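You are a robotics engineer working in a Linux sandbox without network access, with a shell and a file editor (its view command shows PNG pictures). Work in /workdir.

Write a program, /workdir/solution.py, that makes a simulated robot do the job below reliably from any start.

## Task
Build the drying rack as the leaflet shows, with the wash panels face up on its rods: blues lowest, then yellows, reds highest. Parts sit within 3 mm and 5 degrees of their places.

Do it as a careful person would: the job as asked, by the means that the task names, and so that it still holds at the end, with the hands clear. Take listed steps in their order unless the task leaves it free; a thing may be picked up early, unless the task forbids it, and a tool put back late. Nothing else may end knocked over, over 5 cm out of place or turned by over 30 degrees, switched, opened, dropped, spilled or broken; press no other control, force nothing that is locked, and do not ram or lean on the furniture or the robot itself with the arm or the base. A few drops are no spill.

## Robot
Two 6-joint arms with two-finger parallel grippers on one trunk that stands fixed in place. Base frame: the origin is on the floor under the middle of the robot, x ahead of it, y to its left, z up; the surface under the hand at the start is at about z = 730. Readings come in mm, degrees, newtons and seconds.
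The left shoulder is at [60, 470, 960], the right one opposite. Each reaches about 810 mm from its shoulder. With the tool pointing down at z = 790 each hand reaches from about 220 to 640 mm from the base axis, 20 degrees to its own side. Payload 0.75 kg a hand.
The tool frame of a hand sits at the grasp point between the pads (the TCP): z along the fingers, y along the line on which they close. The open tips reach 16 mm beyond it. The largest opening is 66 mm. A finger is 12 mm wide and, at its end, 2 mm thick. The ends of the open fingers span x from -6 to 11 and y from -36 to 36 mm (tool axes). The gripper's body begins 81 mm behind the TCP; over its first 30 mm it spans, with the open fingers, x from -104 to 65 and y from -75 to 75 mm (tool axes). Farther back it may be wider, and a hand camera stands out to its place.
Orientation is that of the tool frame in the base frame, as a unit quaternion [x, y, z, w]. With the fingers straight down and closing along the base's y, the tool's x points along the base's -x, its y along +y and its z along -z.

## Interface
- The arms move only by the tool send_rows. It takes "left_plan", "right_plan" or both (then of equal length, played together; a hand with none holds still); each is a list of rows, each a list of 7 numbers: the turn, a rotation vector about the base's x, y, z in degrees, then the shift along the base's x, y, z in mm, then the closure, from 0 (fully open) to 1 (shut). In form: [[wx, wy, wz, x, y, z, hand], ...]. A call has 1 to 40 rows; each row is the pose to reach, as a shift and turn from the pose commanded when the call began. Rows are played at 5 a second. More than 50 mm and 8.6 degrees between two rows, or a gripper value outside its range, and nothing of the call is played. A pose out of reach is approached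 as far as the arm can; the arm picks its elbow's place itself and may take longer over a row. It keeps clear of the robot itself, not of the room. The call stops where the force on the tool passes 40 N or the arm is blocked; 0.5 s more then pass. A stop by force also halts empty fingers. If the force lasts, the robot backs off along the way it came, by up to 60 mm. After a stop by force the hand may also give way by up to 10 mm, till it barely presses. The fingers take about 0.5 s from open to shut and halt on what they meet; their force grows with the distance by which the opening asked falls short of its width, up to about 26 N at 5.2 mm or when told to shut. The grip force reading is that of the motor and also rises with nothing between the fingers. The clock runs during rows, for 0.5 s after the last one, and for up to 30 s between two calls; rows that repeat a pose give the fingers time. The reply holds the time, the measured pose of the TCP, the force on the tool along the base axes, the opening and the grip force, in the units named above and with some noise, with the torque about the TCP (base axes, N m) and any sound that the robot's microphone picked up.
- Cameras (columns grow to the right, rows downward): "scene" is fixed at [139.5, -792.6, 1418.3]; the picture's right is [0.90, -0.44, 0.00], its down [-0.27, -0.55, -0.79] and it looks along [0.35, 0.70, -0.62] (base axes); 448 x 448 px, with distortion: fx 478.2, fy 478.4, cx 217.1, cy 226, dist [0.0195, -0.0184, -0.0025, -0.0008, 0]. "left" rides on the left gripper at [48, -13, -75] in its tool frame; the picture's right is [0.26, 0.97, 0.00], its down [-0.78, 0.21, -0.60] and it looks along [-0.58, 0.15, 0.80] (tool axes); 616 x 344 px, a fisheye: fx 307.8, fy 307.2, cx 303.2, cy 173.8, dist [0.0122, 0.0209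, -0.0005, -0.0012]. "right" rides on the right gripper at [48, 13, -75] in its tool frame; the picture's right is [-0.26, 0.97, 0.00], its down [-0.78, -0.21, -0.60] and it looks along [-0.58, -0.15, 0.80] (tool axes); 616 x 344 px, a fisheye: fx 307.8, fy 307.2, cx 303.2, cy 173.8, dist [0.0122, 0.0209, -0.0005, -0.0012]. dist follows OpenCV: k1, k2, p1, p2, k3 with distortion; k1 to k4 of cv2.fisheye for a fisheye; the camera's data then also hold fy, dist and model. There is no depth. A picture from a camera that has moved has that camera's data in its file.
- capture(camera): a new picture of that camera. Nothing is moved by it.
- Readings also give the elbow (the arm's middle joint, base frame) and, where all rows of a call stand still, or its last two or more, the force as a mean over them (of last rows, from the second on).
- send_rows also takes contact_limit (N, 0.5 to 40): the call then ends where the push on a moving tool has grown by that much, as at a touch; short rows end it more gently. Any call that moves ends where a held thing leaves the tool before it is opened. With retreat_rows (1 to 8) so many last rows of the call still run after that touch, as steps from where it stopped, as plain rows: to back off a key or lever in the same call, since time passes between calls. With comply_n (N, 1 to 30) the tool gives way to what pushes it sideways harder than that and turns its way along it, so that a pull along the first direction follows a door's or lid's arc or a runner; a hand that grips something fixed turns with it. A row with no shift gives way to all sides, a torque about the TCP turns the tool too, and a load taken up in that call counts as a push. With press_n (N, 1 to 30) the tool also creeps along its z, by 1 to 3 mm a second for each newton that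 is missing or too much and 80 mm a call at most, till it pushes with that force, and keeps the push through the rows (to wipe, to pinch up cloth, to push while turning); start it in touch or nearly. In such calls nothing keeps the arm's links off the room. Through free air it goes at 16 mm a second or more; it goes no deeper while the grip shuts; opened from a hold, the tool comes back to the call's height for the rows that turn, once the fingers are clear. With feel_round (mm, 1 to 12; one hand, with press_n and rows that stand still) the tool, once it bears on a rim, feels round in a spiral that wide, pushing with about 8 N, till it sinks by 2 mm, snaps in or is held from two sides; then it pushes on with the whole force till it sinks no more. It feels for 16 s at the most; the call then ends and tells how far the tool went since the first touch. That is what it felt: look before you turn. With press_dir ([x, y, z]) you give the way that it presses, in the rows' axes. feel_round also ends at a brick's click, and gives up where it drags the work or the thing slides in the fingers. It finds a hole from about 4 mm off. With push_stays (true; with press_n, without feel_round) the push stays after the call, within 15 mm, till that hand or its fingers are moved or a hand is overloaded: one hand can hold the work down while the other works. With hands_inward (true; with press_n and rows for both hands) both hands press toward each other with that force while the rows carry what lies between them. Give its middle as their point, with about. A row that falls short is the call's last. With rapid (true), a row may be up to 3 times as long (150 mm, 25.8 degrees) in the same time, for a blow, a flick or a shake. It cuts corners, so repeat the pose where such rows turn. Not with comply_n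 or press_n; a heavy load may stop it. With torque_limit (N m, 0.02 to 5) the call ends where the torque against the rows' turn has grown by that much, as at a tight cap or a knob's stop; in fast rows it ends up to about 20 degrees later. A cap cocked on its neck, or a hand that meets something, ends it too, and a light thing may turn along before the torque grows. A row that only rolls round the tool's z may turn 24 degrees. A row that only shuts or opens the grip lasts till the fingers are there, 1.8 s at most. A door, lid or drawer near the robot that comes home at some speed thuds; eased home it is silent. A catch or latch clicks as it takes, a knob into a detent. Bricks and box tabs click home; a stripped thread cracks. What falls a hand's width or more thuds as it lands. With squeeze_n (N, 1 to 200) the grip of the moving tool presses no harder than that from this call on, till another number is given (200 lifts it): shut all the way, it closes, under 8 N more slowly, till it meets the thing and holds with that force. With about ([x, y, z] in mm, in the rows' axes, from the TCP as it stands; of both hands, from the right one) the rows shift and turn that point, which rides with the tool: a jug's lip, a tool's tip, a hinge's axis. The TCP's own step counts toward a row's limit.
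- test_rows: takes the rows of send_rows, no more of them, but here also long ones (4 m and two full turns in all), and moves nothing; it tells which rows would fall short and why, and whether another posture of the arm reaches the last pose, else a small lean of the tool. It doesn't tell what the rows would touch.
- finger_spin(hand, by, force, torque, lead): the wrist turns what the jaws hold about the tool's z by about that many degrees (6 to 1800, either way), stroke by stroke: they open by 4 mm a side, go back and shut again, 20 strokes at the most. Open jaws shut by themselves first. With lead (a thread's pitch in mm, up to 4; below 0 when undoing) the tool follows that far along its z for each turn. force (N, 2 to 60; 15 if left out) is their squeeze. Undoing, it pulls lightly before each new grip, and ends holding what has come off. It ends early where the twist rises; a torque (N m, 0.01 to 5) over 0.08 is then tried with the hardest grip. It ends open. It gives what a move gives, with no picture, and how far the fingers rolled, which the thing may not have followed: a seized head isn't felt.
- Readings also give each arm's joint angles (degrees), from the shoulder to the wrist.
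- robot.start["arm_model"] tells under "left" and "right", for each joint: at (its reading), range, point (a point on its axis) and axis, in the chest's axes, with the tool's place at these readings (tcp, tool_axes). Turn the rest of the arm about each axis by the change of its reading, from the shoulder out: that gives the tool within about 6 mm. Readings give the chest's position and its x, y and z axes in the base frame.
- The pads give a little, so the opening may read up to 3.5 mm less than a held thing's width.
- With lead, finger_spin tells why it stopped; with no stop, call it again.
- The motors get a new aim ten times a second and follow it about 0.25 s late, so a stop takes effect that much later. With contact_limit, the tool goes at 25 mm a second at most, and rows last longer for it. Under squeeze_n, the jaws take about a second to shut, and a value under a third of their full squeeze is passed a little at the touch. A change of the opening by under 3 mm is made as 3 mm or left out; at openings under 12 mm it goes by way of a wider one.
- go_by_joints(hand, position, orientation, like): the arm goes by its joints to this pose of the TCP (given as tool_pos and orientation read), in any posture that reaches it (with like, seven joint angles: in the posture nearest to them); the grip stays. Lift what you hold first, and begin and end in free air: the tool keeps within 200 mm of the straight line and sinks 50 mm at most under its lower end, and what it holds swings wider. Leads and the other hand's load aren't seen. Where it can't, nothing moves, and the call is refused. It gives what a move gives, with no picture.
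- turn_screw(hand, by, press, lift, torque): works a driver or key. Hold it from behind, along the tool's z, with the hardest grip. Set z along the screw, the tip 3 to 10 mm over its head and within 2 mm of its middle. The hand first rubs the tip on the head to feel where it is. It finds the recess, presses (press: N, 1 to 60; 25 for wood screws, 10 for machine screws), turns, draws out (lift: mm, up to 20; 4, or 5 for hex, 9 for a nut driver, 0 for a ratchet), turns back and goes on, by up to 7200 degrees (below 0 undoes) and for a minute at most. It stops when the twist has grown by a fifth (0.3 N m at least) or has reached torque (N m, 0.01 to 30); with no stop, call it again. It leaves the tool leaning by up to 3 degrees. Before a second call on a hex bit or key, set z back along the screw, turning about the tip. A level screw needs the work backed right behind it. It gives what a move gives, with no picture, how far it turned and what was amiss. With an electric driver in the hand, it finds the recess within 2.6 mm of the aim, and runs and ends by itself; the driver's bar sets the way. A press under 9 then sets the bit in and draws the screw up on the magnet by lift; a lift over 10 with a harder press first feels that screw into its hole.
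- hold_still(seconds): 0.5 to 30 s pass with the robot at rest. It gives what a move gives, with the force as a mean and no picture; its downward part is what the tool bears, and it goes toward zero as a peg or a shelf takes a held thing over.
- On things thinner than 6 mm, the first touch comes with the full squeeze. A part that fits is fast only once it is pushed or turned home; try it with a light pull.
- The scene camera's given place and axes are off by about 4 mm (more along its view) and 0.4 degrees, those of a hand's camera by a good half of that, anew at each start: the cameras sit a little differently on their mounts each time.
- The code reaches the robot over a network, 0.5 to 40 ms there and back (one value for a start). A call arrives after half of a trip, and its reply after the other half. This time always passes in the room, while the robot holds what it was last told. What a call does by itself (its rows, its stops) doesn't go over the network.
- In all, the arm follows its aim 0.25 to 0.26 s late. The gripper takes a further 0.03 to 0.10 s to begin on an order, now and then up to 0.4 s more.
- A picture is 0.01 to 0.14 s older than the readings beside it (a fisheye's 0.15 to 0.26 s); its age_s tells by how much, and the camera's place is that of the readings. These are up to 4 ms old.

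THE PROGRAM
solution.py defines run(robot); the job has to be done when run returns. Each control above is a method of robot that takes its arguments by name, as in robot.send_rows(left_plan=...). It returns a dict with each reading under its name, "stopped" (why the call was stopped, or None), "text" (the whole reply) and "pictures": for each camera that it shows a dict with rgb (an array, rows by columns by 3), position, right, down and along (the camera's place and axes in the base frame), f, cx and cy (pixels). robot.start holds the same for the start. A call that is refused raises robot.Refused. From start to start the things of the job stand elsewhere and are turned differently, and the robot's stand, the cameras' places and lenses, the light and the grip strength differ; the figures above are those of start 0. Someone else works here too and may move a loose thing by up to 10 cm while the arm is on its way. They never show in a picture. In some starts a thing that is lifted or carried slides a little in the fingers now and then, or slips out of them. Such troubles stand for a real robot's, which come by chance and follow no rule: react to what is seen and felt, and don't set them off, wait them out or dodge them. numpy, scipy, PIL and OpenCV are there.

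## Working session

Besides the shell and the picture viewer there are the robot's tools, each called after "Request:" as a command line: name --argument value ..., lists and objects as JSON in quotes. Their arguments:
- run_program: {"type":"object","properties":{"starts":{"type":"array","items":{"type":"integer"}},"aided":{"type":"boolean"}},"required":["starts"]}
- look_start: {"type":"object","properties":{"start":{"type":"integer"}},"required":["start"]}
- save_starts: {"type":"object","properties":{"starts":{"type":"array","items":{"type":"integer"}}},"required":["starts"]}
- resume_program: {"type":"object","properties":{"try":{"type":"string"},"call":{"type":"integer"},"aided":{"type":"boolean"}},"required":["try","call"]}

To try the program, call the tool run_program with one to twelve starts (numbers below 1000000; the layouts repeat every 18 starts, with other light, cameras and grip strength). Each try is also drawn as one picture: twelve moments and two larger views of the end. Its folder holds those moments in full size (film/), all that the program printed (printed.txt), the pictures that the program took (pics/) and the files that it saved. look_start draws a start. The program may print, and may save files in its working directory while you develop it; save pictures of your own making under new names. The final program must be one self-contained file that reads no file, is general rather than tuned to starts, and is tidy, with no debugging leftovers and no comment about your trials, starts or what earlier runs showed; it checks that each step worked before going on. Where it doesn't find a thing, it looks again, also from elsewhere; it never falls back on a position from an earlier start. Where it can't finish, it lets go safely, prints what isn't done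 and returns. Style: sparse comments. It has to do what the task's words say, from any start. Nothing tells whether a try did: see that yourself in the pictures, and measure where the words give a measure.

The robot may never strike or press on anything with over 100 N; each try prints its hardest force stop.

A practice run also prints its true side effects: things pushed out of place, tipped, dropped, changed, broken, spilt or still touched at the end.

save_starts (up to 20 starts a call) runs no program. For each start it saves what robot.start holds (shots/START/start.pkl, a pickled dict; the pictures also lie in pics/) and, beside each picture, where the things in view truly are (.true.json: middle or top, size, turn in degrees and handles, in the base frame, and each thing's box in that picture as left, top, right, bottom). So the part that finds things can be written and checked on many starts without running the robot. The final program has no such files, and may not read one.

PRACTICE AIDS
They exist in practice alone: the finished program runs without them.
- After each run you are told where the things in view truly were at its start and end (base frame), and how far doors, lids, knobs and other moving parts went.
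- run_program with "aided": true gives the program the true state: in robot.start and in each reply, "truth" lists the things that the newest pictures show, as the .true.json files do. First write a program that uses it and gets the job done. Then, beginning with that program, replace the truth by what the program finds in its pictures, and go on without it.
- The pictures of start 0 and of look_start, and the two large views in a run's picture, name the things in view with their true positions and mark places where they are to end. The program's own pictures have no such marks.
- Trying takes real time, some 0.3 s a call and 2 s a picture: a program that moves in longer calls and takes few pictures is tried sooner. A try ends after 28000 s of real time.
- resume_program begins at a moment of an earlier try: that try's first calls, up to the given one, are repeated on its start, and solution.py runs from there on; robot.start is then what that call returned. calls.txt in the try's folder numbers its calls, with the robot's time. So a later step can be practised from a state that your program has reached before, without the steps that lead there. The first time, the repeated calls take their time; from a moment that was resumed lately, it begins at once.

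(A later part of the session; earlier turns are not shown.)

```bash
cd /workdir && cat s/d_view.py s/e_find.py
```

```text
# ---------------------------------------------------------------- pictures

# Doubt about a pose, along and about x, y and z.
LEVEL, RESTING, IN_NOTCH = (3, 3, 0.05, 0.05, 0.05, 3), (2, 2, 0.4, 0.3, 0.3, 1.5), (0.2, 2, 0.1, 0.05, 0.05, 0.1)
FREE, HELD = (4, 4, 3, 3, 3, 3), (3, 0.3, 3, 0.5, 3, 0.5)
# How far from its slot a part may seem to lie, so that it truly is within 3 mm.
LEEWAY = 2.3


class Thing:
    """Something on the table, on the base or in a hand, whose pose the pictures refine."""

    def __init__(self, shape, T, doubt=LEVEL):
        self.shape, self.local, self.doubt = shape, T, doubt
        self.offset = np.zeros(6)
        self.holder = self.colour = None
        self.since, self.tries, self.leeway = 0, 0, LEEWAY

    @property
    def T(self):
        return self.holder.T @ self.local if self.holder else self.local

    @property
    def middle(self):
        return apply(self.T, self.shape.middle)[0]

    def set(self, T, holder=None):
        self.local, self.holder, self.offset = inv(holder.T) @ T if holder else T, holder, np.zeros(6)

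    def nudge(self, d):
        self.local = nudged(self.local, d)


class View:
    """One picture of a hand camera, with the arm's posture."""

    def __init__(self, arm, picture, number):
        self.arm, self.q, self.number = arm, arm.q, number
        self.f, self.c = np.array([picture['f'], picture['fy']]), np.array([picture['cx'], picture['cy']])
        self.dist = picture['dist']
        axes = rot(rotvec(np.stack([picture['right'], picture['down'], picture['along']], 1)))
        self.mount = inv(arm.chain.forward(self.q)) @ pose(picture['position'], axes)
        self.slack, self.offset, self.doubt = np.zeros(6), np.zeros(6), np.repeat([0.4, 0.12], 3)
        image = cv2.GaussianBlur(picture['rgb'].astype(np.float32), (0, 0), 0.8)
        self.image = (image * 256).astype(np.uint16)
        self.size = np.array(image.shape[1::-1])
        self.clear = np.ones(image.shape[:2], np.uint8)
        lens = inv(self.mount @ arm.mount_error())
        for finger in finger_points(arm.opening, 3, grow=arm.blur):
            for piece in np.concatenate([finger[1:], finger[:-1]], 1):
                seen = apply(lens, piece)
                if seen[:, 2].max() > 0:
                    cv2.fillConvexPoly(self.clear, cv2.convexHull(self.project(seen).astype(np.int32)), 0)

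    def nudge(self, d):
        self.slack = self.slack + d

    def tool(self):
        return nudged(self.arm.calibrated(self.q), self.slack)

    def camera(self):
        return self.tool() @ self.mount @ self.arm.mount_error()

    def project(self, P):
        r = np.hypot(P[..., 0], P[..., 1]) + 1e-9
        a = np.arctan2(r, P[..., 2])
        b, k = np.minimum(a * a, 2.5), self.dist
        return P[..., :2] * (a * (1 + b * (k[0] + b * (k[1] + b * (k[2] + b * k[3])))) / r)[..., None] * self.f + self.c

    def pixel(self, uv):
        u = np.clip(uv + 0.5, 0, self.size - 1).astype(np.intp)
        return u[..., 1], u[..., 0]

    def shows(self, uv):
        return ((uv > 2) & (uv < self.size - 3)).all(-1) & (self.clear[self.pixel(uv)] > 0)

    def sample(self, uv):
        uv = uv.astype(np.float32)
        return cv2.remap(self.image, uv, None, cv2.INTER_LINEAR, borderMode=cv2.BORDER_REPLICATE).astype(np.float32) / 256

    def match(self, uv, normal, reach, tone, greed):
        """Distance along each normal to the likeliest edge (NaN for none); a tone asks for a light or dark inside."""
        step = max(0.5, reach / 10)
        s = np.arange(-reach - 2 * step, reach + 2.01 * step, step)
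        line = uv[:, None] + normal[:, None] * s[:, None]
        profile = sum(self.sample(line + k * normal[:, None, ::-1] * [1, -1]) for k in (-1.5, 0, 1.5)) / 3
        change = profile[:, 2:] - profile[:, :-2]
        slope = norm(change, axis=2) * (tone[:, None] * change.sum(2) <= 0)
        before, here, after = slope[:, :-2], slope[:, 1:-1], slope[:, 2:]
        peak = (here >= before) & (here > after) & (here > 2 + 0.02 * profile[:, 2:-2].max(2))
        peak &= self.shows(line[:, 2:-2])
        score = peak * here ** greed * np.exp(-(s[2:-2] / reach) ** 2)
        best = np.arange(len(uv)), score.argmax(1)
        bend = np.minimum(before[best] - 2 * here[best] + after[best], -1e-6)
        distance = s[2:-2][best[1]] + step * (before[best] - after[best]) / (2 * bend)
        return np.where(score[best] > 0, distance, np.nan)


class Edges:
    """The edges of a thing that a view should show."""

    def __init__(self, view, thing, others, top_only=False):
        self.view, self.thing = view, thing
        camera, T = view.camera(), placed(thing, view)
        eye, lens = camera[:3, 3], inv(camera)
        point, tangent, out = thing.shape.top if top_only else thing.shape.outline(apply(inv(T), eye)[0])
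        point, tangent, out = apply(T, point), tangent @ T[:3, :3].T, out @ T[:3, :3].T
        keep = view.shows(view.project(apply(lens, point)))
        blockers = {thing, *others} if thing.shape is SIDE else {*others} - {thing}
        keep[keep] = ~hidden(view, eye, point[keep], blockers)
        self.point, seen = point[keep], apply(lens, point[keep])
        self.uv = view.project(seen)
        self.flow = np.stack([view.project(seen + 0.1 * axis) - self.uv for axis in camera[:3, :3]], 2) * 10
        self.normal = unit(np.einsum('nij,nj->ni', self.flow, tangent[keep]))[:, ::-1] * [1, -1]
        self.pull = np.einsum('ni,nij->nj', self.normal, self.flow)
        # Close to the lens, distances count in larger units than pixels.
        scale = np.where((self.pull * out[keep]).sum(1) < 0, -1, 1) * np.maximum(norm(self.pull, axis=1) / 2.8, 1)
        self.normal, self.pull = self.normal * scale[:, None], self.pull / scale[:, None]
        self.lengthwise = np.abs(tangent[keep] @ T[:3, 0]) > 0.9
        self.slop = thing.shape.slop * norm(self.pull, axis=1) * self.lengthwise
        self.tone, self.greed = np.full(len(self), thing.shape.tone * top_only), 1.0 if top_only else 0.5
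        if thing.shape is PANEL:
            self.tone = -np.sign((self.pull * (toward_margin(apply(inv(T), self.point)) @ T[:3, :3].T)).sum(1))

    def __len__(self):
        return len(self.point)

    def match(self, reach):
        return self.view.match(self.uv, self.normal, reach + self.slop.mean(), self.tone, self.greed)

    def hits(self):
        return np.abs(self.match(2.5)) < 1.1 + self.slop if len(self) else np.zeros(0, bool)

    def jacobian(self, origin):
        """Pixels along the normals for a nudge of the thing about the origin."""
        return np.c_[self.pull, np.radians(np.cross(self.point - origin, self.pull))]


def placed(thing, view):
    return view.tool() @ thing.local if thing.holder is view.arm else thing.T


def hidden(view, eye, points, things):
    covered = np.zeros(len(points), bool)
    rays = points - eye
    length = (rays * rays).sum(1)
    for thing in things:
        if thing.since > view.number:
            continue
        T = placed(thing, view)
        middle = T[:3, :3] @ thing.shape.middle + T[:3, 3] - eye
        share = np.clip(rays @ middle / length, 0, 1)
        near = np.flatnonzero(norm(rays * share[:, None] - middle, axis=1) < thing.shape.radius)
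        if len(near):
            inset = np.array([1, -1])[:, None] * (0.2 if thing.shape is not MAT else 1.5)
            cuts = (thing.shape.body + inset - (eye - T[:3, 3]) @ T[:3, :3]) / (rays[near] @ T[:3, :3] + 1e-9)[:, None, None]
            enter, leave = cuts.min(2).max(2), cuts.max(2).min(2)
            covered[near] |= ((enter < leave) & (enter < 1) & (leave > 0)).any(1)
    return covered


def in_sight(view, thing):
    camera = view.camera()
    middle = apply(inv(camera) @ placed(thing, view), thing.shape.middle)[0]
    distance = norm(middle)
    return (thing.since <= view.number and distance < 330 + thing.shape.radius
            and (distance < thing.shape.radius or angle(middle, Z) < 66 + np.degrees(np.arcsin(thing.shape.radius / distance))))


def adjust(unknowns, views, things, others, reaches):
    """Fits the unknowns (arms, views, things) to the things' edges in the views, with a narrowing reach in pixels."""
    pairs = [(view, thing) for view in views for thing in things if in_sight(view, thing)]
    prior = np.diag(np.concatenate([u.doubt for u in unknowns]) ** -2.0)
    ends = np.cumsum([len(u.offset) for u in unknowns])
    slot = {u: np.arange(end - len(u.offset), end) for u, end in zip(unknowns, ends)}
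    for reach in reaches:
        information, push = prior.copy(), -prior @ np.concatenate([u.offset for u in unknowns])
        for view, thing in pairs:
            edges = Edges(view, thing, others, top_only=reach > 6 and thing.shape.tone != 0)
            blocks = [(slot[u], J) for u, J in sensitivities(edges) if u in slot] if len(edges) > 5 else []
            if not blocks:
                continue
            distance = edges.match(reach)
            good, scale = np.isfinite(distance), max(0.6, reach / 4) + edges.slop
            group = edges.lengthwise[good].astype(int)
            weight = 1 / (scale ** 2 + distance ** 2)[good] / (1 + np.bincount(group, minlength=2)[group] / 20)
            index, J = np.concatenate([b[0] for b in blocks]), np.hstack([b[1][good] for b in blocks])
            information[np.ix_(index, index)] += (J.T * weight) @ J
            push[index] += (J.T * weight) @ distance[good]
        step = np.linalg.solve(information, push)
        for u in unknowns:
            u.nudge(step[slot[u]])
            u.offset = u.offset + step[slot[u]]


def sensitivities(edges):
    view, thing, arm = edges.view, edges.thing, edges.view.arm
    tool, camera = view.tool(), view.camera()
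    own = edges.jacobian(placed(thing, view)[:3, 3])
    if thing.holder is arm:
        return [(thing, own @ np.kron(np.eye(2), tool[:3, :3]))]
    hand = -edges.jacobian(tool[:3, 3])
    joints = hand @ arm.chain.jacobian(view.q + arm.error[:6], tool[:3, 3] - arm.error[6:9])
    mount = -edges.jacobian(camera[:3, 3]) @ np.kron(np.eye(2), camera[:3, :3])
    blocks = [(view, hand), (arm, np.c_[joints, hand[:, :3], mount])]
    if thing.holder:
        below = thing.holder.T
        return blocks + [(thing, own @ np.kron(np.eye(2), below[:3, :3])), (thing.holder, edges.jacobian(below[:3, 3]))]
    return blocks + [(thing, own)]


def support(thing, views, others):
    """The shares of a thing's lengthwise and crosswise edges that the views bear out, and how many they show."""
    hits, counts = np.zeros(2), np.zeros(2)
    for edges in (Edges(view, thing, others) for view in views if in_sight(view, thing)):
        hit = edges.hits()
        hits += hit[edges.lengthwise].sum(), hit[~edges.lengthwise].sum()
        counts += edges.lengthwise.sum(), (~edges.lengthwise).sum()
    return (hits / thing.shape.contrast + 1) / (counts + 2), counts


def evidence(thing, views, others):
    """How much of the pictures speaks for a pose; edges that fall on each other count once."""
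    total = 0
    for edges in (Edges(view, thing, others) for view in views if in_sight(view, thing)):
        cells, hit = (edges.uv // 5) @ [1, 1000], edges.hits()
        total += len(set(cells[hit])) - 0.5 * len(set(cells[~hit]))
    return total


# ---------------------------------------------------------------- finding things

AREA = np.array([(150.0, -660.0), (860.0, 740.0)])
UPRIGHT, LYING = np.eye(3), rot(X * 90)
# How a top looks from above: weight of its edges, then brightness + j saturation inside and around it.
LOOKS = {BASE: (0.2, 1 - 2j, -1 - 2j), MAT: (1, -1j, 1j), PANEL: (1, 0.5 + 0.25j, -0.4),
         SIDE: (1, 0.3 + 0.3j, -0.3), CAP: (1, -0.3 + 0.6j, 0), ROD: (1, 0.6 - 0.6j, -0.6)}


def line_map(image):
    """Thin lines as complex numbers of their doubled direction, about equally strong whatever their contrast."""
    doubled = -((cv2.Sobel(image, cv2.CV_32F, 1, 0) - 1j * cv2.Sobel(image, cv2.CV_32F, 0, 1)) ** 2).sum(2)
    strength = np.sqrt(np.abs(doubled)) / (30 + image.max(2))
    ridge = np.maximum(strength - cv2.GaussianBlur(strength, (0, 0), 1.5), 0)
    lines = doubled / (np.abs(doubled) + 1e-6) * ridge ** 2 / (ridge ** 2 + 0.15 ** 2)
    return cv2.GaussianBlur(lines.real, (0, 0), 0.8) + 1j * cv2.GaussianBlur(lines.imag, (0, 0), 0.8)


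def overlay(views, plane, xs, ys, known):
    """Lines and colours of all views, laid over each other on a plane, without the known things."""
    total = np.zeros((3, len(xs), len(ys)), np.complex64)
    for view in views:
        camera = view.camera()
        *foot, drop = apply(inv(plane), camera[:3, 3])[0]
        i, j = (slice(*np.searchsorted(axis, at + max(1.6 * drop, 300) * np.array([-1, 1]))) for axis, at in zip((xs, ys), foot))
        points = apply(plane, np.stack(np.broadcast_arrays(xs[i, None], ys[j], 0), -1))
        if min(points.shape) < 3 or drop < 30:
            continue
        seen = apply(inv(camera), points)
        uv = view.project(seen)
        shown = view.shows(uv)
        shown[shown] = ~hidden(view, camera[:3, 3], points[shown] * 1.05 - camera[:3, 3] * 0.05, known)
        weight = cv2.erode(shown.astype(np.float32), None) * drop ** 2 * 4e4 / (seen * seen).sum(-1) ** 2
        patch = view.sample(uv)
        bright = patch.max(2) + 1
        colour = bright / 255 - 0.5 + 1j * (0.7 - patch.min(2) / bright)
        total[:, i, j] += weight * np.stack([line_map(patch), colour, np.ones_like(colour)])
    return total[:2] / (total[2].real + 0.08)


def pattern(shape, R, top, cell):
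    """Points and weights of the top of a shape that rests turned by R."""
    point, tangent, out = (a @ R.T for a in shape.outline(R.T @ (Z * 1e5 + [1, 1, 0])))
    keep = (np.abs(point[:, 2] - top) < 1) & (np.abs(tangent[:, 2]) < 0.1)
    point, tangent, out = point[keep, :2], tangent[keep] @ [1, 1j, 0], unit(out[keep, :2])
    rim = out.any(1)
    edge, inner, outer = LOOKS[shape]
    inset = {BASE: 20, PANEL: 8}.get(shape, 2 * cell)
    bands = np.vstack([point[rim] - inset * out[rim], point[rim] + inset * out[rim]])
    return ((point @ [1, 1j], -edge * tangent ** 2 / len(point)),
            (bands @ [1, 1j], np.repeat([inner, outer], rim.sum()) / rim.sum()))


def proposals(shape, R, floor, views, count, area=AREA, cell=5.0, known=()):
    """The likeliest level poses of a shape turned by R and resting at that height, best first, with their scores."""
    heights = shape.body.reshape(-1, 3) @ R[2] if shape is not ROD else np.array([-ROD_RADIUS, 0])
    maps = overlay(views, pose(Z * (floor + np.ptp(heights))), *(np.arange(*ends, cell) for ends in area.T), known)
    size = [fft.next_fast_len(n + 30) for n in maps.shape[1:]]
    spectra, patterns = fft.fft2(maps, size), pattern(shape, R, heights.max(), cell)
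    best, best_yaw = np.full(size, -9, np.float32), np.zeros(size, np.float32)
    whole = 180 if R is UPRIGHT and shape is not PANEL else 360
    for yaw in np.arange(-90, whole - 90, min(3, 100 * cell / shape.radius)):
        turn, kernels = np.exp(1j * np.radians(yaw)), np.zeros_like(spectra)
        for kernel, (points, weights), factor in zip(kernels, patterns, (turn ** 2, 1)):
            cells = np.round(points * turn / cell)
            np.add.at(kernel, (cells.real.astype(int) % size[0], cells.imag.astype(int) % size[1]), weights * factor)
        score = fft.ifft2((spectra * fft.fft2(kernels).conj()).sum(0)).real
        best_yaw[score > best] = yaw
        best = np.maximum(best, score)
    peaks = np.argwhere(best == cv2.dilate(best, np.ones((9, 9))))
    peaks = peaks[np.argsort(-best[tuple(peaks.T)])[:count]]
    return [(best[i, j], pose((*area[0] + [i * cell, j * cell], floor - heights.min()), rot(Z * best_yaw[i, j]) @ R))
            for i, j in peaks]


def fit(thing, starts, doubt, views, others, reaches=(6, 4, 3, 2)):
    """Fits a thing from each of the starts (in its holder's frame) and keeps the best, the first at a tie."""
    results = []
    for start in starts:
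        thing.local, thing.offset, thing.doubt = start, np.zeros(6), doubt
        adjust([thing], views, [thing], others, reaches)
        score = evidence(thing, views, others) if len(starts) > 1 else 0
        results.append((score + (0.1 * abs(score) + 2) * (not results), thing.local))
    thing.local, thing.offset = max(results, key=lambda result: result[0])[1], np.zeros(6)
    return support(thing, views, others)[0]


def tilts(T, shape):
    """Starts for a thing that may lean on something."""
    centre = pose(shape.middle)
    return [raised(T @ centre @ pose(R=rot([roll, pitch, 0])) @ inv(centre), dz)
            for roll, pitch, dz in [(0, 0, 0), (0, 0, 6), (0, 0, -6), (13, 0, 0), (-13, 0, 0), (0, 6, 0), (0, -6, 0)]]


def paint_hue(panel, views, others):
    """The hue of a panel's wash, from its least bleached pictures."""
    points, colours = apply(panel.T, grid(span(-45, 35, 10), span(-15, 15, 10), [PANEL_HEIGHT])), []
    for view in views:
        if in_sight(view, panel):
            camera = view.camera()
            uv = view.project(apply(inv(camera), points))
            colours += list(view.sample(uv[None])[0][view.shows(uv) & ~hidden(view, camera[:3, 3], points, others)])
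    colours = np.array(sorted(colours, key=sum) or [np.zeros(3)])
    return cv2.cvtColor(colours[:len(colours) // 2 + 1].mean(0, dtype=np.float32)[None, None], cv2.COLOR_RGB2HSV)[0, 0, 0]
```

```bash
cd /workdir && cat s/g_plan.py s/h_table.py
```

```text
# ---------------------------------------------------------------- planning

class Terrain:
    """The height of all that stands on the table, grown by a row of margins."""
    CELL = 2.0
    # Margin beside and above things, and the cost of breaking it. The last is the one for travel.
    MARGINS = np.array([(0, 0, np.inf), (3, 0, 12), (5, 2.5, 3), (10, 5, 1), (20, 18, 0.2)])

    def __init__(self, things):
        height = np.full(((AREA[1] - AREA[0]) / self.CELL).astype(int), TABLE_Z, np.float32)
        boxes = [corners for thing in things for corners in apply(thing.T, thing.shape.corners)]
        for corners in sorted(boxes, key=lambda corners: corners[:, 2].max()):
            cells = np.round(((corners[:, :2] - AREA[0]) / self.CELL - 0.5) * 16).astype(np.int32)
            cv2.fillConvexPoly(height, cv2.convexHull(cells[:, ::-1].copy()), corners[:, 2].max(), shift=4)
        discs = [cv2.getStructuringElement(cv2.MORPH_ELLIPSE, (2 * int(r / self.CELL) + 1,) * 2) for r in self.MARGINS[:, 0]]
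        self.maps = np.dstack([cv2.dilate(height, disc) + np.float32(lift) for disc, lift in zip(discs, self.MARGINS[:, 1])])
        self.maps[..., -1] = np.maximum(self.maps[..., -1], MAT_Z + SIDE_HEIGHT + PEG_HEIGHT + 6)

    def under(self, points):
        cells = np.clip((points[..., :2] - AREA[0]) / self.CELL, 0, np.array(self.maps.shape[:2]) - 1).astype(np.intp)
        return self.maps[cells[..., 0], cells[..., 1]]

    def room(self, T, points):
        """How far the points clear each margin, for each pose."""
        found = [np.zeros((0, len(self.MARGINS)))]
        for start in range(0, len(T), 200):
            at = apply(T[start:start + 200], points)
            found.append((at[..., 2:] - self.under(at)).min(1))
        return np.vstack(found)

    def rested(self, T, shape):
        """The pose in which a part would come to lie, dropped there."""
        points = apply(T, shape.skin)
        centre = apply(T, shape.middle)[0]
        arms = np.c_[np.ones(len(points)), (points - centre)[:, :2]]
        lift, *slope = linprog([1, 0, 0], -arms, points[:, 2] - self.under(points)[:, 0],
                               bounds=[(None, None), (-0.7, 0.7), (-0.7, 0.7)]).x
        turn = rot(np.degrees(np.arctan([slope[1], -slope[0], 0]))) if shape is not ROD else \
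            rot(np.cross(T[:3, 0], Z) * np.degrees(np.arctan(slope @ T[:2, 0])))
        return pose(centre + Z * lift, turn) @ pose(-centre) @ T

    def cost(self, T, points):
        return np.where(self.room(T, points) < 0, self.MARGINS[:, 2], 0).max(1)


class Grasp:
    """A pose of the tool in a part's frame, with the finger tips `bite` past the point of contact."""

    def __init__(self, R, contact, bite, width, opening, cost, seats=True):
        self.pose = pose(contact, R) @ pose(Z * bite - TIP)
        self.width, self.opening, self.cost, self.seats = width, opening, cost, seats
        self.leeway = min(1, (opening - width) / 9)


@functools.cache
def grasps(shape):
    """Across the thickness, with an offset and a tilt; a side also flat, or by its middle tooth to stand it up."""
    # Width, height of the contact, offsets, and openings and bites with their costs.
    width, z, offsets, openings, bites = {
        SIDE: (16, 27, (0, 14, 45), {38: 0, 26: 1.5}, {9: 0}),
        CAP: (16, 11, (0, 20, 40), {38: 0, 26: 1.5}, {7: 0}),
        ROD: (10, 0, (0, 25, 50), {28: 0}, {6.5: 0, 3: 3}),
        PANEL: (52, 1.5, (0, 14, 49), {WIDE: 0, 60: 2}, {6.5: 0, 1.0: 5})}[shape]
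    found = [Grasp(rot(Y * tilt) @ DOWN, (x, 0, z), bite, width, opening, (x / 25) ** 2 + openings[opening] + bites[bite])
             for x, tilt, opening, bite in itertools.product({*offsets, *np.negative(offsets)}, (0, 12, -12, 22, -22, -32, -42),
                                                             openings, bites)]
    if shape is PANEL:
        found += [Grasp(rot(Z * 180) @ DOWN, (0, 0, z), bite, width, WIDE, 1 + bites[bite]) for bite in bites]
    if shape is SIDE:
        found += [Grasp(rot(X * roll) @ rot(Z * 90) @ DOWN, (0, 0, 31.5), 4, 45, 50, 7, seats=False)
                  for roll in (0, 25, -25, 38, -38, 45, -45, 52, -52)]
        found += [Grasp(rot(X * roll) @ rot(Y * tilt) @ DOWN, (x, 0, 18), 3, SIDE_HEIGHT, 50, 2 + abs(x) / 20, seats=False)
                  for roll, tilt, x in grid((90, -90), (0, 20, -20, -33, -45), (0, 17, -17))]
    return [grasp for grasp in found if not inside(apply(inv(grasp.pose), shape.skin), HAND, 6).any()]


def inside(points, boxes, margin):
    return ((points[:, None] > boxes[:, 0] - margin) & (points[:, None] < boxes[:, 1] + margin)).all(2).any(1)


@functools.cache
def symmetries(shape):
    yaws, rolls = (0,) if shape is PANEL else (0, 180), (0, 12, -12, 24, -24) if shape is ROD else (0,)
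    return np.array([pose(R=rot(Z * yaw) @ rot(X * roll)) for yaw in yaws for roll in rolls])


def awkwardness(arm, T, opening, terrain):
    """The cost of these tool poses, and of coming straight down to them."""
    cost = np.maximum(arm.strain(T), arm.strain(raised(T, 30)))
    fine = cost < 20
    cost[fine] += terrain.cost(T[fine], hand_points(opening))
    return np.where(fine, cost, np.inf)


class Plan:
    """The cheapest ways to bring a part to its goal: at once, or by way of berths and the other hand.

    With no goal, any berth will do.
    """

    def __init__(self, arms, shape, goal, berths, terrain):
        self.shape, self.terrain = shape, terrain
        self.holds = list(itertools.product(arms, grasps(shape)))
        self.places, penalties = map(np.array, zip(*([] if goal is None else [(goal, 0)]) + berths))
        self.is_goal = (np.arange(len(penalties)) == 0) & (goal is not None)
        self.own = np.array([grasp.cost + 4 for _, grasp in self.holds])
        costs = self.costs(self.places, terrain).min(1)
        costs[np.ix_(self.is_goal, [not grasp.seats for _, grasp in self.holds])] = np.inf
        self.remaining = np.where(self.is_goal | (goal is None), penalties, np.inf)
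        for _ in range(4):
            ways = costs + self.remaining[:, None]
            self.onward, self.direct = ways.min(0), self.is_goal[ways.argmin(0)]
            self.remaining = np.minimum(self.remaining, (costs + self.own + self.onward).min(1) + penalties)

    def costs(self, poses, terrain):
        """By pose, symmetry and hold."""
        alike = poses[:, None] @ symmetries(self.shape)
        return np.stack([awkwardness(arm, alike @ grasp.pose, grasp.opening, terrain) for arm, grasp in self.holds], -1)

    def pick(self, part, terrain, avoid):
        """The cost of the whole way for this part, and the move to begin with."""
        total = self.costs(part.T[None], terrain)[0] + self.own + self.onward + [avoid.count(hold) * 4 for hold in self.holds]
        s, h = np.unravel_index(total.argmin(), total.shape)
        return total[s, h], Move(part, *self.holds[h], symmetries(self.shape)[s], self.direct[h])

    def put(self, move):
        """The remaining cost for the part in the hand, where it goes next, and whether that is the goal."""
        alike = self.places[:, None] @ symmetries(self.shape)
        total = awkwardness(move.arm, alike @ inv(move.part.local), move.grasp.opening, self.terrain) + self.remaining[:, None]
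        total[self.is_goal] += 0 if move.grasp.seats else np.inf
        p, s = np.unravel_index(total.argmin(), total.shape)
        return total[p, s], alike[p, s], self.is_goal[p]


class Move:
    """One part's way from a grip to a release."""

    def __init__(self, part, arm, grasp, symmetry, direct):
        self.part, self.arm, self.grasp, self.symmetry, self.direct = part, arm, grasp, symmetry, direct
        self.slot = self.origin = None

# ---------------------------------------------------------------- what is where

PARTS = {PANEL: 6, SIDE: 6, CAP: 2, ROD: 6}
HUES = {'ultramarine': 238, 'phthalo': 196, 'gamboge': 43, 'lemon': 58, 'scarlet': 4, 'rose': 340}
# How a part may rest: its turn, and the height that it rests at.
RESTS = {PANEL: [(UPRIGHT, MAT_Z + STANDS[PANEL][1]), (UPRIGHT, MAT_Z), (UPRIGHT, TABLE_Z)],
         ROD: [(UPRIGHT, MAT_Z + STANDS[ROD][1]), (UPRIGHT, MAT_Z), (UPRIGHT, TABLE_Z)],
         SIDE: [(UPRIGHT, MAT_Z), (UPRIGHT, TABLE_Z), (LYING, TABLE_Z), (LYING, MAT_Z)],
         CAP: [(UPRIGHT, MAT_Z), (UPRIGHT, TABLE_Z)]}


class Table:
    """The things on the table, as the hand cameras have shown them."""

    def __init__(self, arms):
        self.arms, self.things, self.fixtures, self.stands = arms, [], [Thing(BODY, pose())], []
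        self.mat = self.base = None
        self.pictures = 0

    def picture(self, arm):
        self.pictures += 1
        return View(arm, arm.robot.capture(camera=arm.name)['pictures'][arm.name], self.pictures)

    def parts(self, shape):
        return [thing for thing in self.things if thing.shape is shape]

    def area(self):
        """The mat and the table around it, whose near edge is close to the mat's."""
        corners = apply(self.mat.T, MAT.corners[0])[:, :2]
        return np.array([corners.min(0) - [45, 220], corners.max(0) + [190, 220]])

    def terrain(self, without=None):
        return Terrain([thing for thing in self.things + self.fixtures
                        if thing is not without and thing.holder not in self.arms])

    def calibrate(self, views):
        """Finds the base and the mat, and with them the errors of both arms."""
        for _, T in proposals(BASE, UPRIGHT, MAT_Z, views, 3):
            for arm in self.arms:
                arm.error, arm.offset = np.zeros(15), np.zeros(15)
            base = Thing(BASE, T, (30, 30, 0.05, 0.05, 0.05, 10))
            adjust(self.arms + [base], views, [base], [], (45, 35, 25, 18, 12, 8))
            mat = Thing(MAT, proposals(MAT, UPRIGHT, TABLE_Z, views, 1)[0][1], (30, 30, 0.01, 0.001, 0.001, 5))
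            adjust(self.arms + [base, mat], views, [base, mat], [base], (20, 15, 12, 8, 8, 5, 4, 3, 3, 2, 2))
            shares = [support(thing, views, [base])[0].mean() for thing in (base, mat)]
            log('calibrate', 100 * np.array(shares))  # dev
            if min(shares) > 0.55:
                self.mat, self.base, self.things = mat, base, [mat, base]
                return True
        return False

    def find_leaflet(self, views):
        """It leans behind the mat, on the plane where the print of all views comes to match."""
        def ink(foot, half):
            ys = np.arange(-half, half, 3.0)
            lines = overlay(views, foot @ pose(R=rot(Y * (LEAFLET_LEAN - 90))), np.arange(0, 150, 3.0), ys, self.things)[0]
            amount = np.convolve((np.abs(lines) ** 2).mean(0), np.ones(LEAFLET_WIDTH // 3), 'same')
            return amount.max(), foot @ pose(Y * ys[amount.argmax()])

        foot = ink(self.mat.T @ pose(X * (MAT.high[0] + 60)), 700)[1]
        for shift, turn in ((15, 0), (0, 4), (5, 0), (0, 1.5)):
            tries = [ink(foot @ pose(X * k * shift, rot(Z * k * turn)), 270) for k in range(-3, 4)]
            foot = max(tries, key=lambda entry: entry[0])[1]
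        self.fixtures.append(Thing(LEAFLET, foot))

    def align(self, view):
        """Lays a new view onto the known things, and follows the base, which slides easily."""
        self.base.doubt, self.base.offset = (2, 2, 0.05, 0.02, 0.02, 1), np.zeros(6)
        adjust([view, self.base], [view], [thing for thing in self.things if thing.holder not in self.arms],
               self.things, (7, 5, 4, 3, 2, 2))
        view.arm.slack = view.slack

    def rack(self):
        return [self.base] + [thing for thing in self.things if thing.holder is self.base and thing.shape is not ROD]

    def align_to_rack(self, views, without):
        for view in views:
            view.offset = np.zeros(6)
        adjust(views, views, [thing for thing in self.rack() if thing is not without], self.things, (3, 2, 2))

    def find_base(self, views):
        before = self.base.local
        for T in [before] + [T for _, T in proposals(BASE, UPRIGHT, MAT_Z, views, 4, self.area())]:
            self.base.local, self.base.doubt, self.base.offset = T, (10, 10, 0.05, 0.02, 0.02, 5), np.zeros(6)
            adjust([self.base], views, self.rack(), self.things, (16, 11, 8, 5, 4, 3, 2, 2))
            if borne_out(self.rack(), views, self.things):
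                return True
        self.base.local = before
        return False

    def on_rack(self, part):
        return inside(apply(inv(self.base.T) @ part.T, part.shape.skin), BASE.body + [[0, 0, 0], [0, 0, 300]], 3).any()

    def pinned(self, part):
        """Whether something lies on the part."""
        swept = np.vstack([apply(raised(part.T, dz), part.shape.skin) for dz in range(2, 20, 2)])
        return any(other.middle[2] > part.middle[2] + 2 and inside(apply(inv(other.T), swept), other.shape.body, -0.3).any()
                   for other in self.things[2:])

    def rests(self, shape, area):
        """How a part may lie there after a fall: on any face, on anything broad enough."""
        heights = self.terrain().under(grid(*(span(*ends, 3) for ends in area.T)))[:, 0]
        floors, counts = np.unique(np.round(heights[heights < MAT_Z + 150] / 3) * 3, return_counts=True)
        turns = (UPRIGHT, LYING) if shape is SIDE else (UPRIGHT,)
        return RESTS[shape] + [(R, floor) for floor in floors[(counts > 50) & (floors > MAT_Z + 3)] for R in turns]

    def refine(self, views):
        for thing in self.things:
            thing.offset = np.zeros(6)
        adjust(self.arms + self.things + views, views, self.things, self.things, (4, 3, 2, 2))

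    def name_panels(self, views):
        panels = [panel for panel in self.parts(PANEL) if panel.colour is None]
        names = [name for name in HUES if name not in [panel.colour for panel in self.parts(PANEL)]]
        hues = np.array([paint_hue(panel, views, self.things) for panel in panels])
        misfit = wrapped(hues[:, None] - np.array([HUES[name] for name in names])) ** 2
        for i, j in zip(*linear_sum_assignment(misfit)):
            panels[i].colour = names[j]
            log('panel', names[j], hues[i], panels[i].middle)  # dev

    def note_stands(self):
        for shape, (stand, height) in STANDS.items():
            for part in self.parts(shape):
                if abs(part.T[2, 3] - ROD_RADIUS * (shape is ROD) - MAT_Z - height) < 2:
                    self.fixtures.append(Thing(stand, part.T))
                    self.stands.append((shape, part.T))

    def overlaps(self, thing):
        points = apply(thing.T, thing.shape.skin)
        if points[:, 2].min() < TABLE_Z - 4 or inside(apply(inv(self.mat.T), points), MAT.body, -4).any():
            return True
        return any(inside(apply(inv(other.T), points), other.shape.body, -1).mean() > 0.06
                   or norm(other.middle - thing.middle) < 8 for other in self.things[1:])

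    def find(self, shape, views, area, rests, leaning):
        """Adds the missing parts of a shape that the views show; returns the likely places of others."""
        wanted, found, terrain = PARTS[shape] - len(self.parts(shape)), [], self.terrain() if leaning else None
        for R, floor in rests if wanted else []:
            for score, T in proposals(shape, R, floor, views, wanted + 2, area, 2.0, self.things[1:]):
                thing = Thing(shape, T)
                thing.since = views[0].number
                if not self.overlaps(thing):
                    shares = self.fit_found(thing, views, terrain)
                    found.append((shares.mean() + score * (1.5 if shape is ROD else 0.3), thing, shares, score))
        doubtful = []
        for _, thing, shares, score in sorted(found, key=lambda entry: -entry[0]):
            if len(self.parts(shape)) < PARTS[shape] and not self.overlaps(thing):
                log('  found', shape.name, 100 * shares, 100 * score, thing.middle, rotvec(thing.T[:3, :3]), certain(shape, shares, score))  # dev
                if certain(shape, shares, score):
                    self.things.append(thing)
                else:
                    doubtful.append(thing.middle)
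        return doubtful if len(self.parts(shape)) < PARTS[shape] else []

    def fit_found(self, thing, views, terrain):
        """Fits a part level, and with a terrain also leaning."""
        starts = [thing.T, thing.T @ pose(R=rot(Z * 180))] if thing.shape is PANEL else [thing.T]
        shares = fit(thing, sorted(starts, key=lambda T: -T[0, 0]), LEVEL, views, self.things)
        if terrain and 0.25 < shares.mean() < 0.72:
            level = thing.local
            starts = [terrain.rested(level, thing.shape)] + tilts(level, thing.shape)
            tilted = fit(thing, starts, FREE, views, self.things, (11, 8, 6, 4, 3, 2, 2))
            if tilted.mean() > shares.mean() + 0.1:
                return tilted
            thing.local, thing.doubt = level, LEVEL
        return shares

    def find_all(self, views, area):
        """The plain cases first, so that they no longer hide the hard ones."""
        for shape in PARTS:
            self.find(shape, views, area, RESTS[shape][:1], False)
        return [place for shape in PARTS for place in self.find(shape, views, area, RESTS[shape], True)[:2]]

    def berths(self, shape, terrain, on_base, R=UPRIGHT):
        """Free places to put a part down between two grips, turned by R, each with a penalty."""
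        yaws = range(-60, 61, 15) if shape is PANEL else range(0, 180, 15) if R is UPRIGHT else range(0, 360, 30)
        spots = grid(span(-140, 140, 10), span(-400, 400, 12), yaws)
        spots = spots[np.argsort(np.abs(spots[:, 1] + self.mat.T[1, 3]) + np.random.default_rng(0).uniform(0, 330, len(spots)))]
        corners = shape.boxes.reshape(-1, 3) @ R.T
        low, high = corners.min(0), corners.max(0)
        sole = grid(span(low[0], high[0], 8), span(low[1], high[1], 8), [0]) @ R
        poses = np.tile(np.eye(4), (len(spots), 1, 1))
        poses[:, :3, :3], poses[:, :2, 3] = rot(spots[:, 2:] * Z) @ R, spots[:, :2]
        poses = raised(self.mat.T @ poses, MAT_HEIGHT + (ROD_RADIUS if shape is ROD else -low[2]))
        found = []
        for T in np.array_split(poses, 20):
            ground = terrain.under(apply(T, sole))
            floor = ground[..., 0].max(1)
            tight, snug = (ground[..., 2:4].max(1) > floor[:, None] + Terrain.MARGINS[2:4, 1] + 1).T
            free = (np.abs(floor - MAT_Z) < 1) | (np.abs(floor - MAT_Z - BASE_HEIGHT) < 1) & (shape is SIDE and on_base)
            free &= (ground[..., 0].min(1) > floor - 1) & ~tight
            found += zip(raised(T, (floor - MAT_Z)[:, None])[free], 3 * (shape in STANDS) + 3 * snug[free])
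        vacant = [T for kind, T in self.stands if kind is shape and terrain.under(apply(T, sole))[:, 0].max() < T[2, 3] + 2]
        return found[:300] + found[300::40] + [(T, 0) for T in vacant]

    def perches(self, height, terrain):
        """Free places on the rack's rods where a panel can wait for the other hand, each with a penalty."""
        found = []
        for x, y, yaw in grid((0, -12), span(-48, 48, 12), span(-40, 40, 10)):
            local = pose((x, y, height), rot(Z * yaw))
            T = self.base.T @ local
            if (np.abs(apply(local, PANEL.skin)[:, 1]).max() < STACK_Y - 14
                    and terrain.under(apply(T, PANEL.skin))[:, 2].max() < T[2, 3] + 4.5):
                found.append((T, abs(x) / 12 + abs(yaw) / 20))
        return found


def borne_out(things, views, others):
    """Whether the views show these things where they are thought to be; None if they show too little of them."""
    hits, counts = np.sum([(shares * counts, counts) for shares, counts in (support(t, views, others) for t in things)], 0)
    if counts.sum() < 25:
        return None
    return bool((hits > 0.38 * counts)[counts > 12].all() and hits.sum() > 0.5 * counts.sum())


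def certain(shape, shares, score):
    """Whether edges and colours leave no doubt that a thing is there."""
    return shares.min() > 0.53 and shares.mean() > (0.6 if shape is PANEL else 0.66) and score > (0.72 if shape is ROD else 0.25)
```

```bash
cd /workdir && cat sm.py | head -50; cat lg.sh; python sm.py 020
```

```text
# sm.py RUN [starts]: one line per start with every placement
import re,sys,glob
for d in sorted(glob.glob('runs/%s_start*'%sys.argv[1])):
    if sys.argv[2:] and d.split('start')[1] not in sys.argv[2:]: continue
    out=[];puts=0
    for l in open(d+'/log.txt'):
        if ' plan ' in l:
            m=re.search(r'the (\w)\w+ (?:\w+ )?(side|rod|panel|cap)',l);cur=(m.group(1)+m.group(2)[0].upper() if m else 'X')+('<' if ' left from' in l else '>')
            if ' inf ' in l: out.append('INF')
            puts=0;at=l.split()[0]
        if ' put ' in l: puts+=1
        if ' placed ' in l:
            v=[float(x) for x in re.search(r'\[(.*?)\]',l).group(1).split()]
            out.append(cur+('%.1f,%.1f'%tuple(v[:2]) if len(v)==6 else '*')+('x%d'%puts if puts>1 else ''))
        if 'STOPPED' in l: out.append('DROP@' +l.split()[0] if 'held' in l else 'STOP@'+l.split()[0])
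        if ' search ' in l: out.append('search@'+l.split()[0])
        if 'amiss' in l: out.append('amiss@'+l.split()[0])
        if 'Error' in l: out.append(l.strip())
    print(d[9:],*out,open(d+'/printed.txt').read()[:60])
#!/bin/bash
# lg.sh run from to [pattern]
awk -v a=${2:-0} -v b=${3:-99999} '$1+0>=a && $1+0<=b' runs/$1/log.txt | grep -E "${4:-plan|put|placed|STOP|search|amiss|SOUND|False|None|gripped|cpu|Error}" | sed 's/  */ /g; s/\[ /[/g; s/ \]/]/g' | cut -c1-${W:-150}
start36 lS<1.1,-0.1x2 rS<* rS>-0.3,0.4 fR>0.0,1.0 nR>0.3,1.9x2 nR>0.2,0.4 lP>0.2,-0.6 X>* X>* fR>-0.0,0.1x5 lP>0.5,-0.2 rP>-0.4,1.1 lS<1.1,0.2x2 rS<* rS>-1.0,-0.2 fR<-0.0,-0.3 nR<-0.1,-1.1 lP>* lP>-0.1,-0.0 amiss@590 rP>-0.7,0.5 lS<1.0,-0.0 rS<* rS>-0.5,-0.2 fR<-0.1,1.1 nR<-0.1,0.2x2 lP>-1.4,0.8 lP>0.1,-0.1 rP>-1.5,-0.3 amiss@858 lC<*x6 lC<0.6,0.0 X<* amiss@969 X<* X<* X>* X>* nR>0.0,-1.0x2 fR>-0.1,0.5 lP>0.3,0.1 rP>-2.6,0.5 rP>-2.1,0.2 rP>-0.1,0.5 lC<* lC<* lC<0.3,0.1x2 rC>-1.4,-1.9 
start37 DROP@59 search@62 lS<0.8,0.1 rS<* rS>0.5,0.6 fR>0.1,0.7x2 nR>-0.2,1.9 nR>0.4,1.8 nR>0.0,0.9x2 lP>-1.9,2.1 lP>1.5,-0.0 X>* nR>0.0,1.7 amiss@496 lP>-1.3,1.2 rP>0.4,-0.4 lS<-0.0,0.5 rS<* rS>-0.1,-0.1 DROP@616 search@619 fR<* fR>-0.1,1.3x2 nR<-0.1,0.5x2 lP>* lP>-0.1,1.4 rP>0.0,0.4 lS<0.4,0.5 rS<* rS<* rS>-0.0,-0.4 DROP@916 search@919 fR<* fR>-0.1,-0.5x2 INF X<* INF X>* INF X>* INF X>* INF X>* INF Stopped: a rod is out of reach. Not in place: the near rod, 
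start40 lS<0.7,-0.2 rS<* rS>0.2,0.4x2 fR>-0.0,0.0 nR>-0.2,2.0 nR>0.0,0.5x3 lP>-4.2,-0.8x3 X>* nR>-0.1,1.7 lP>-1.2,1.2 X>* X>* fR>-0.1,0.5 lP>-5.7,0.0x2 X>* nR>-0.0,2.0x3 amiss@615 lP>-1.5,3.9 lP>2.4,-1.2 lP>-4.5,-0.1 lP>1.9,-0.5 rP>0.2,0.5 lS<0.2,0.1 rS<* rS>0.0,0.4x2 fR<* fR>-0.1,0.5x2 nR<-0.1,-1.5 lP>* lP>1.6,-0.8 lP>0.8,0.5 rP>0.6,0.5 lS<-1.2,0.3 rS<* rS>-0.4,0.2 fR<* fR>-0.1,0.7x2 nR<-0.1,-0.5 lP>* lP>0.8,0.5 rP>-0.2,-0.0 lC<-1.3,0.7x2 rC>0.2,0.5x4 
start42 lS<0.6,0.0x2 rS<* rS>0.3,0.4x2 fR<-0.0,-0.7 nR<0.1,-1.1 lP>* lP<0.5,0.4 rP>1.0,0.8 lS<0.8,0.1 rS<* rS>0.0,0.3 fR<-0.1,-0.6 nR<-0.1,-0.6 lP>* lP<0.3,-0.3 rP>-0.4,0.8 lS<0.4,-0.1 rS<* rS>0.2,0.7 fR<0.0,-0.1 nR<0.0,-1.1 lP>* lP<0.5,0.0 rP>-0.2,0.2 lC<0.2,0.2 rC>0.1,1.0x4 
start44 lS<0.7,0.2 rS<* rS>0.3,0.4x2 fR>0.1,-0.1x2 nR>0.0,1.1x4 lP>-0.4,-0.6x2 search@265 search@344 Stopped: a panel was not found. Not in place: the left ultra
start45 lS<0.2,-0.4x3 rS<* DROP@126 search@129 DROP@147 search@150 rS>-0.2,0.6 fR>0.0,1.1 nR<-0.0,-0.1 lP>-0.2,0.3 rP>0.4,-0.2x2 amiss@330 amiss@342 amiss@355 lS<*x6 amiss@388 lS<0.5,0.1 X<* X>* X>* nR>-0.0,0.3 fR>0.2,-0.4x2 lP>-0.3,-0.5 rP>-0.6,-0.5 lS<0.6,0.3 rS<* DROP@624 search@627 amiss@728 rS<* search@740 search@754 X<* rP>0.6,-0.3 INF X<* INF X>* INF X<* INF X>* INF X>* INF X>* INF X>* INF X>* INF X>* INF X>* INF X>* INF DROP@1062 search@1065 INF X>* INF X>* INF X>* INF X<* INF X>* INF X>* search@1222 INF X<* INF X>* INF DROP@1291 search@1294 INF X>* INF DROP@1344 Stopped: the parts would not sit. Not in place: the near rod
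start47 lS<0.3,-0.3 rS<* rS>0.0,0.7x4 fR<-0.0,-0.5 nR<-0.1,0.8 lP>0.3,-0.0x2 rP>0.1,0.1 lS<1.0,0.1 rS<* rS>0.3,-0.1 fR<0.3,-2.3 fR<0.0,-1.0 nR<-0.0,-1.3 lP>* lP>-0.4,-0.4 rP>-0.4,0.0 lS<0.7,0.6 rS<* rS>0.4,0.1 fR<0.0,-0.2 nR<-0.1,-0.9 lP>* lP<-0.1,0.2 rP>-0.2,-1.1 lC<1.4,0.8 rC>0.5,0.2 
start49 lS<0.5,-0.1 rS<* rS>-0.1,0.6x2 fR<-0.1,0.8x2 nR<-0.1,0.3 lP>0.9,0.7x2 X>* nR>-0.0,-0.1x2 fR<0.0,0.1x2 lP>1.0,-0.4 X>* fR>0.0,-0.1x2 lP>-0.4,1.7 X>* nR>0.3,-4.4 nR<0.0,0.3 lP>1.1,0.8 rP>0.1,-0.1 lS<0.1,-0.4x3 rS<* rS>-0.1,-0.8x2 fR<0.0,-1.0x2 nR<0.0,0.1x2 lP>* lP>1.0,-1.5 lP<0.8,0.4 rP>-0.8,-0.3 lS<-0.1,-0.4x3 rS<* rS>-0.6,-0.9x4 fR<-0.2,-0.2 nR<-0.0,-0.2 lP>0.7,3.7 X>* nR<-0.1,0.7x2 lP>-0.0,0.3 rP>-0.8,0.1 lC<0.3,-0.4x2 rC>-0.6,-1.2x4 
start50 lS<0.5,-0.4x2 rS<* rS>0.4,0.5 fR<-0.1,-0.1x2 nR<0.1,-0.6 lP>* lP<0.4,-0.4 rP>0.7,0.8 lS<-0.0,0.3x2 rS<* rS>0.3,0.2 DROP@372 search@375 fR<-0.1,-0.6 nR<-0.1,0.1x2 lP>* lP<* lP<0.9,-0.3 X<* X<* X<* X<* X<* X<* X<* nR<-0.2,-0.8x2 lP<-0.1,-0.0x2 rP>0.1,0.1 lS<0.3,-0.3 rS<* rS>0.1,-0.4 fR<-0.0,-0.1 nR<-0.2,-1.0 lP>* lP<-0.4,-0.1 rP>-0.4,-0.1 lC<0.4,0.2 rC>0.3,-0.6x4 
start51 lS<0.4,-0.0x2 rS<1.2,-0.1x2 fR<0.0,-0.6 nR<-0.0,0.7 lP>* search@188 lP<0.4,0.3 rP>1.9,1.5 rP<1.2,0.3 lS<0.1,0.2 rS<* rS>0.4,-1.2 fR<0.0,-1.3 nR<-0.0,0.3 lP>* lP<-0.0,0.5 rP>1.9,0.9 rP<0.3,0.9 lS<1.0,0.2 rS<* rS>-0.2,-1.4x2 DROP@585 search@588 fR<0.0,0.8 nR<-0.1,0.2x2 lP>* lP<0.6,-0.3 rP>-0.1,-0.3 search@755 lC>* lC<1.4,0.2 rC<* rC>0.2,-0.2x6 
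start52 lS<0.8,-0.2 rS<* rS>0.1,0.4 fR>-0.1,1.1 nR>-0.0,-0.3x3 lP>0.1,1.2x2 rP>1.2,-0.4 lS<0.5,-0.2 rS<* rS>-0.3,-0.2 fR<* fR>-0.1,0.4x2 nR<-0.1,-0.5x2 lP>* lP>0.5,-0.3 rP>-0.2,-0.4 lS<0.5,-0.4 rS<* rS>-0.1,-0.5x2 fR<* fR>-0.1,0.7x2 nR<-0.1,0.0 lP>* lP>0.3,0.8 rP>-0.1,0.8 lC<0.0,0.4x2 search@776 rC>0.6,-0.3 
start53 lS<0.3,-0.4x3 rS<* rS>-0.1,0.6 fR<-0.1,-1.1 nR<0.1,-0.0 lP>-0.1,0.8 rP>0.7,-0.0 X>* X>* nR<-0.1,-0.4x3 fR<-0.1,0.9 lP>0.8,0.3 rP>-1.3,0.2 lS<0.1,0.0 rS<* rS>0.8,-0.2 fR<-0.1,-0.1 nR<-0.0,-1.2 lP>* lP>-0.3,-0.0 rP>-0.4,0.6x3 lS<0.0,0.2x2 rS<* rS>0.1,-0.6 fR<-0.1,-1.1 nR<-0.1,-1.3 lP>1.0,0.5x2 rP>-0.8,0.4 lC<1.0,-0.0 rC>0.6,-0.9 
```

```bash
cd /workdir && cat rp.py; cat pic.py; cat mk.py
```

```text
# replay a recorded run offline: B=replay('011_start0',upto=call)
exec(open('off.py').read())
class Done(BaseException): pass
class Replay:
    class Refused(Exception): pass
    def __init__(s,d,upto):
        s.d='runs/'+d;s.start,s.rec=pickle.load(open(s.d+'/rec.pkl','rb'));s.i=0;s.upto=min(upto,len(s.rec))
        s.pics=[f for f in sorted(glob.glob(s.d+'/pics/*.png'),key=lambda f:int(os.path.basename(f).split('_')[0])) if not os.path.basename(f).startswith('000')]
    def __getattr__(s,n):
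        def f(**k):
            if s.i>=s.upto: raise Done
            if n=='capture':
                while s.i<s.upto-1 and s.rec[s.i][0]!=n: s.i+=1;print('skip call',s.i)
            elif s.rec[s.i][0]=='capture':
                print('extra call',s.i);return [o for m,_,o in s.rec[:s.i] if m!='capture'][-1]
            m,_,o=s.rec[s.i];s.i+=1
            if m=='capture':
                j=sum(r[0]=='capture' for r in s.rec[:s.i])-1
                o=dict(o,pictures={c:dict(p,rgb=cv2.imread(s.pics[j])[:,:,::-1]) for c,p in o['pictures'].items()})
            return o
        return f
VIEWS=[]
def replay(d,upto=10**9,show=10**9):
    global log,ROB
    ROB=Replay(d,upto);B=Builder(ROB)
    def log(*a):
        if ROB.i>=show: print(ROB.i,*[('%.1f'%x if isinstance(x,(float,np.floating)) else x) for x in a])
    try: B.build()
    except (Done,Stuck,Halted) as e: print('ended',repr(e))
    return B
def state(n):
    view,S=[x for x in VIEWS if x[0].number==n][0];out=[]
    for t,l,h in S:
        c=Thing(t.shape,l);c.holder=h if isinstance(h,Arm) else None
        if isinstance(h,Thing): c.local=[x[1] for x in S if x[0] is h][0]@l
        out.append(c)
    return view,out
def show(ns,cols=3,scale=1,marks=True):
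    tile([draw(state(n)[0],state(n)[1] if marks else [],scale) for n in ns],cols)
class _P(pickle.Pickler):
    def persistent_id(s,o): return ('S',o.name) if isinstance(o,Shape) else ('R','') if isinstance(o,Replay) else None
class _U(pickle.Unpickler):
    def persistent_load(s,p): return SH[p[1]] if p[0]=='S' else None
def keep(o,f): _P(open(f,'wb')).dump(o)
def back(f): return _U(open(f,'rb')).load()
# pic.py RUN cols scale call call ... : pictures taken at (or last before) these calls, turned upright
import pickle,sys,glob,os,cv2,numpy as np
d='runs/'+sys.argv[1];st,rec=pickle.load(open(d+'/rec.pkl','rb'));cols=int(sys.argv[2]);s=float(sys.argv[3])
P=[f for f in sorted(glob.glob(d+'/pics/*.png'),key=lambda f:int(os.path.basename(f).split('_')[0])) if not os.path.basename(f).startswith('000')]
ims=[]
for c in map(int,sys.argv[4:]):
    j=sum(r[0]=='capture' for r in rec[:c])-1;im=cv2.imread(P[j])[::-1,::-1];im=cv2.resize((255*(im/255.)**.85).astype(np.uint8),None,fx=s,fy=s,interpolation=cv2.INTER_AREA)
    cv2.putText(im,str(c),(3,14),0,.5,(0,255,0),1);ims.append(im)
ims+=[ims[0]*0]*(-len(ims)%cols);cv2.imwrite('v/a.png',np.vstack([np.hstack(ims[i:i+cols]) for i in range(0,len(ims),cols)]))
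# mk.py dev [patch code] | final
import sys,glob,re
src=''.join(open(f).read() for f in sorted(glob.glob('/workdir/s/*.py')))
if sys.argv[1]=='final':
    src=''.join(l for l in src.splitlines(True) if not l.rstrip().endswith('# dev'))
else:
    src+='''

import pickle,collections,traceback,time as _t
np.set_printoptions(precision=1,suppress=True,linewidth=220)
VIEWS=collections.deque(maxlen=1);SEARCHES=collections.deque(maxlen=0);REC=[];LOGF=None
def log(*a):
    print(len(REC),*[('%.1f'%x if isinstance(x,(float,np.floating)) else x) for x in a],file=LOGF,flush=True)
def _slim(o):
    o=dict(o)
    if 'pictures' in o: o['pictures']={k:{a:b for a,b in p.items() if a!='rgb'} for k,p in o['pictures'].items()}
    return o
class _Rec:
    def __init__(s,r): s.r=r;s.start=r.start;s.Refused=r.Refused
    def __getattr__(s,n):
        def f(**k):
            o=getattr(s.r,n)(**k);REC.append((n,k,_slim(o)))
            if o.get('stopped'): log('STOPPED',o['stopped'])
            if 'sound' in o.get('text','').lower() or 'thud' in o.get('text',''): log('SOUND',[l for l in o['text'].splitlines() if 'sound' in l.lower() or 'thud' in l])
            return o
        return f
_run=run
def run(robot):
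    global LOGF
    LOGF=open('log.txt','w');t0=_t.process_time()
    try: _run(_Rec(robot))
    except Exception: log(traceback.format_exc());print(traceback.format_exc()[-300:])
    pickle.dump((_slim(robot.start),REC),open('rec.pkl','wb'));log('cpu',_t.process_time()-t0)
'''+(sys.argv[2] if len(sys.argv)>2 else '')+'\n'
open('/workdir/solution.py','w').write(src);compile(src,'s','exec');print(len(src.splitlines()),'lines')
```

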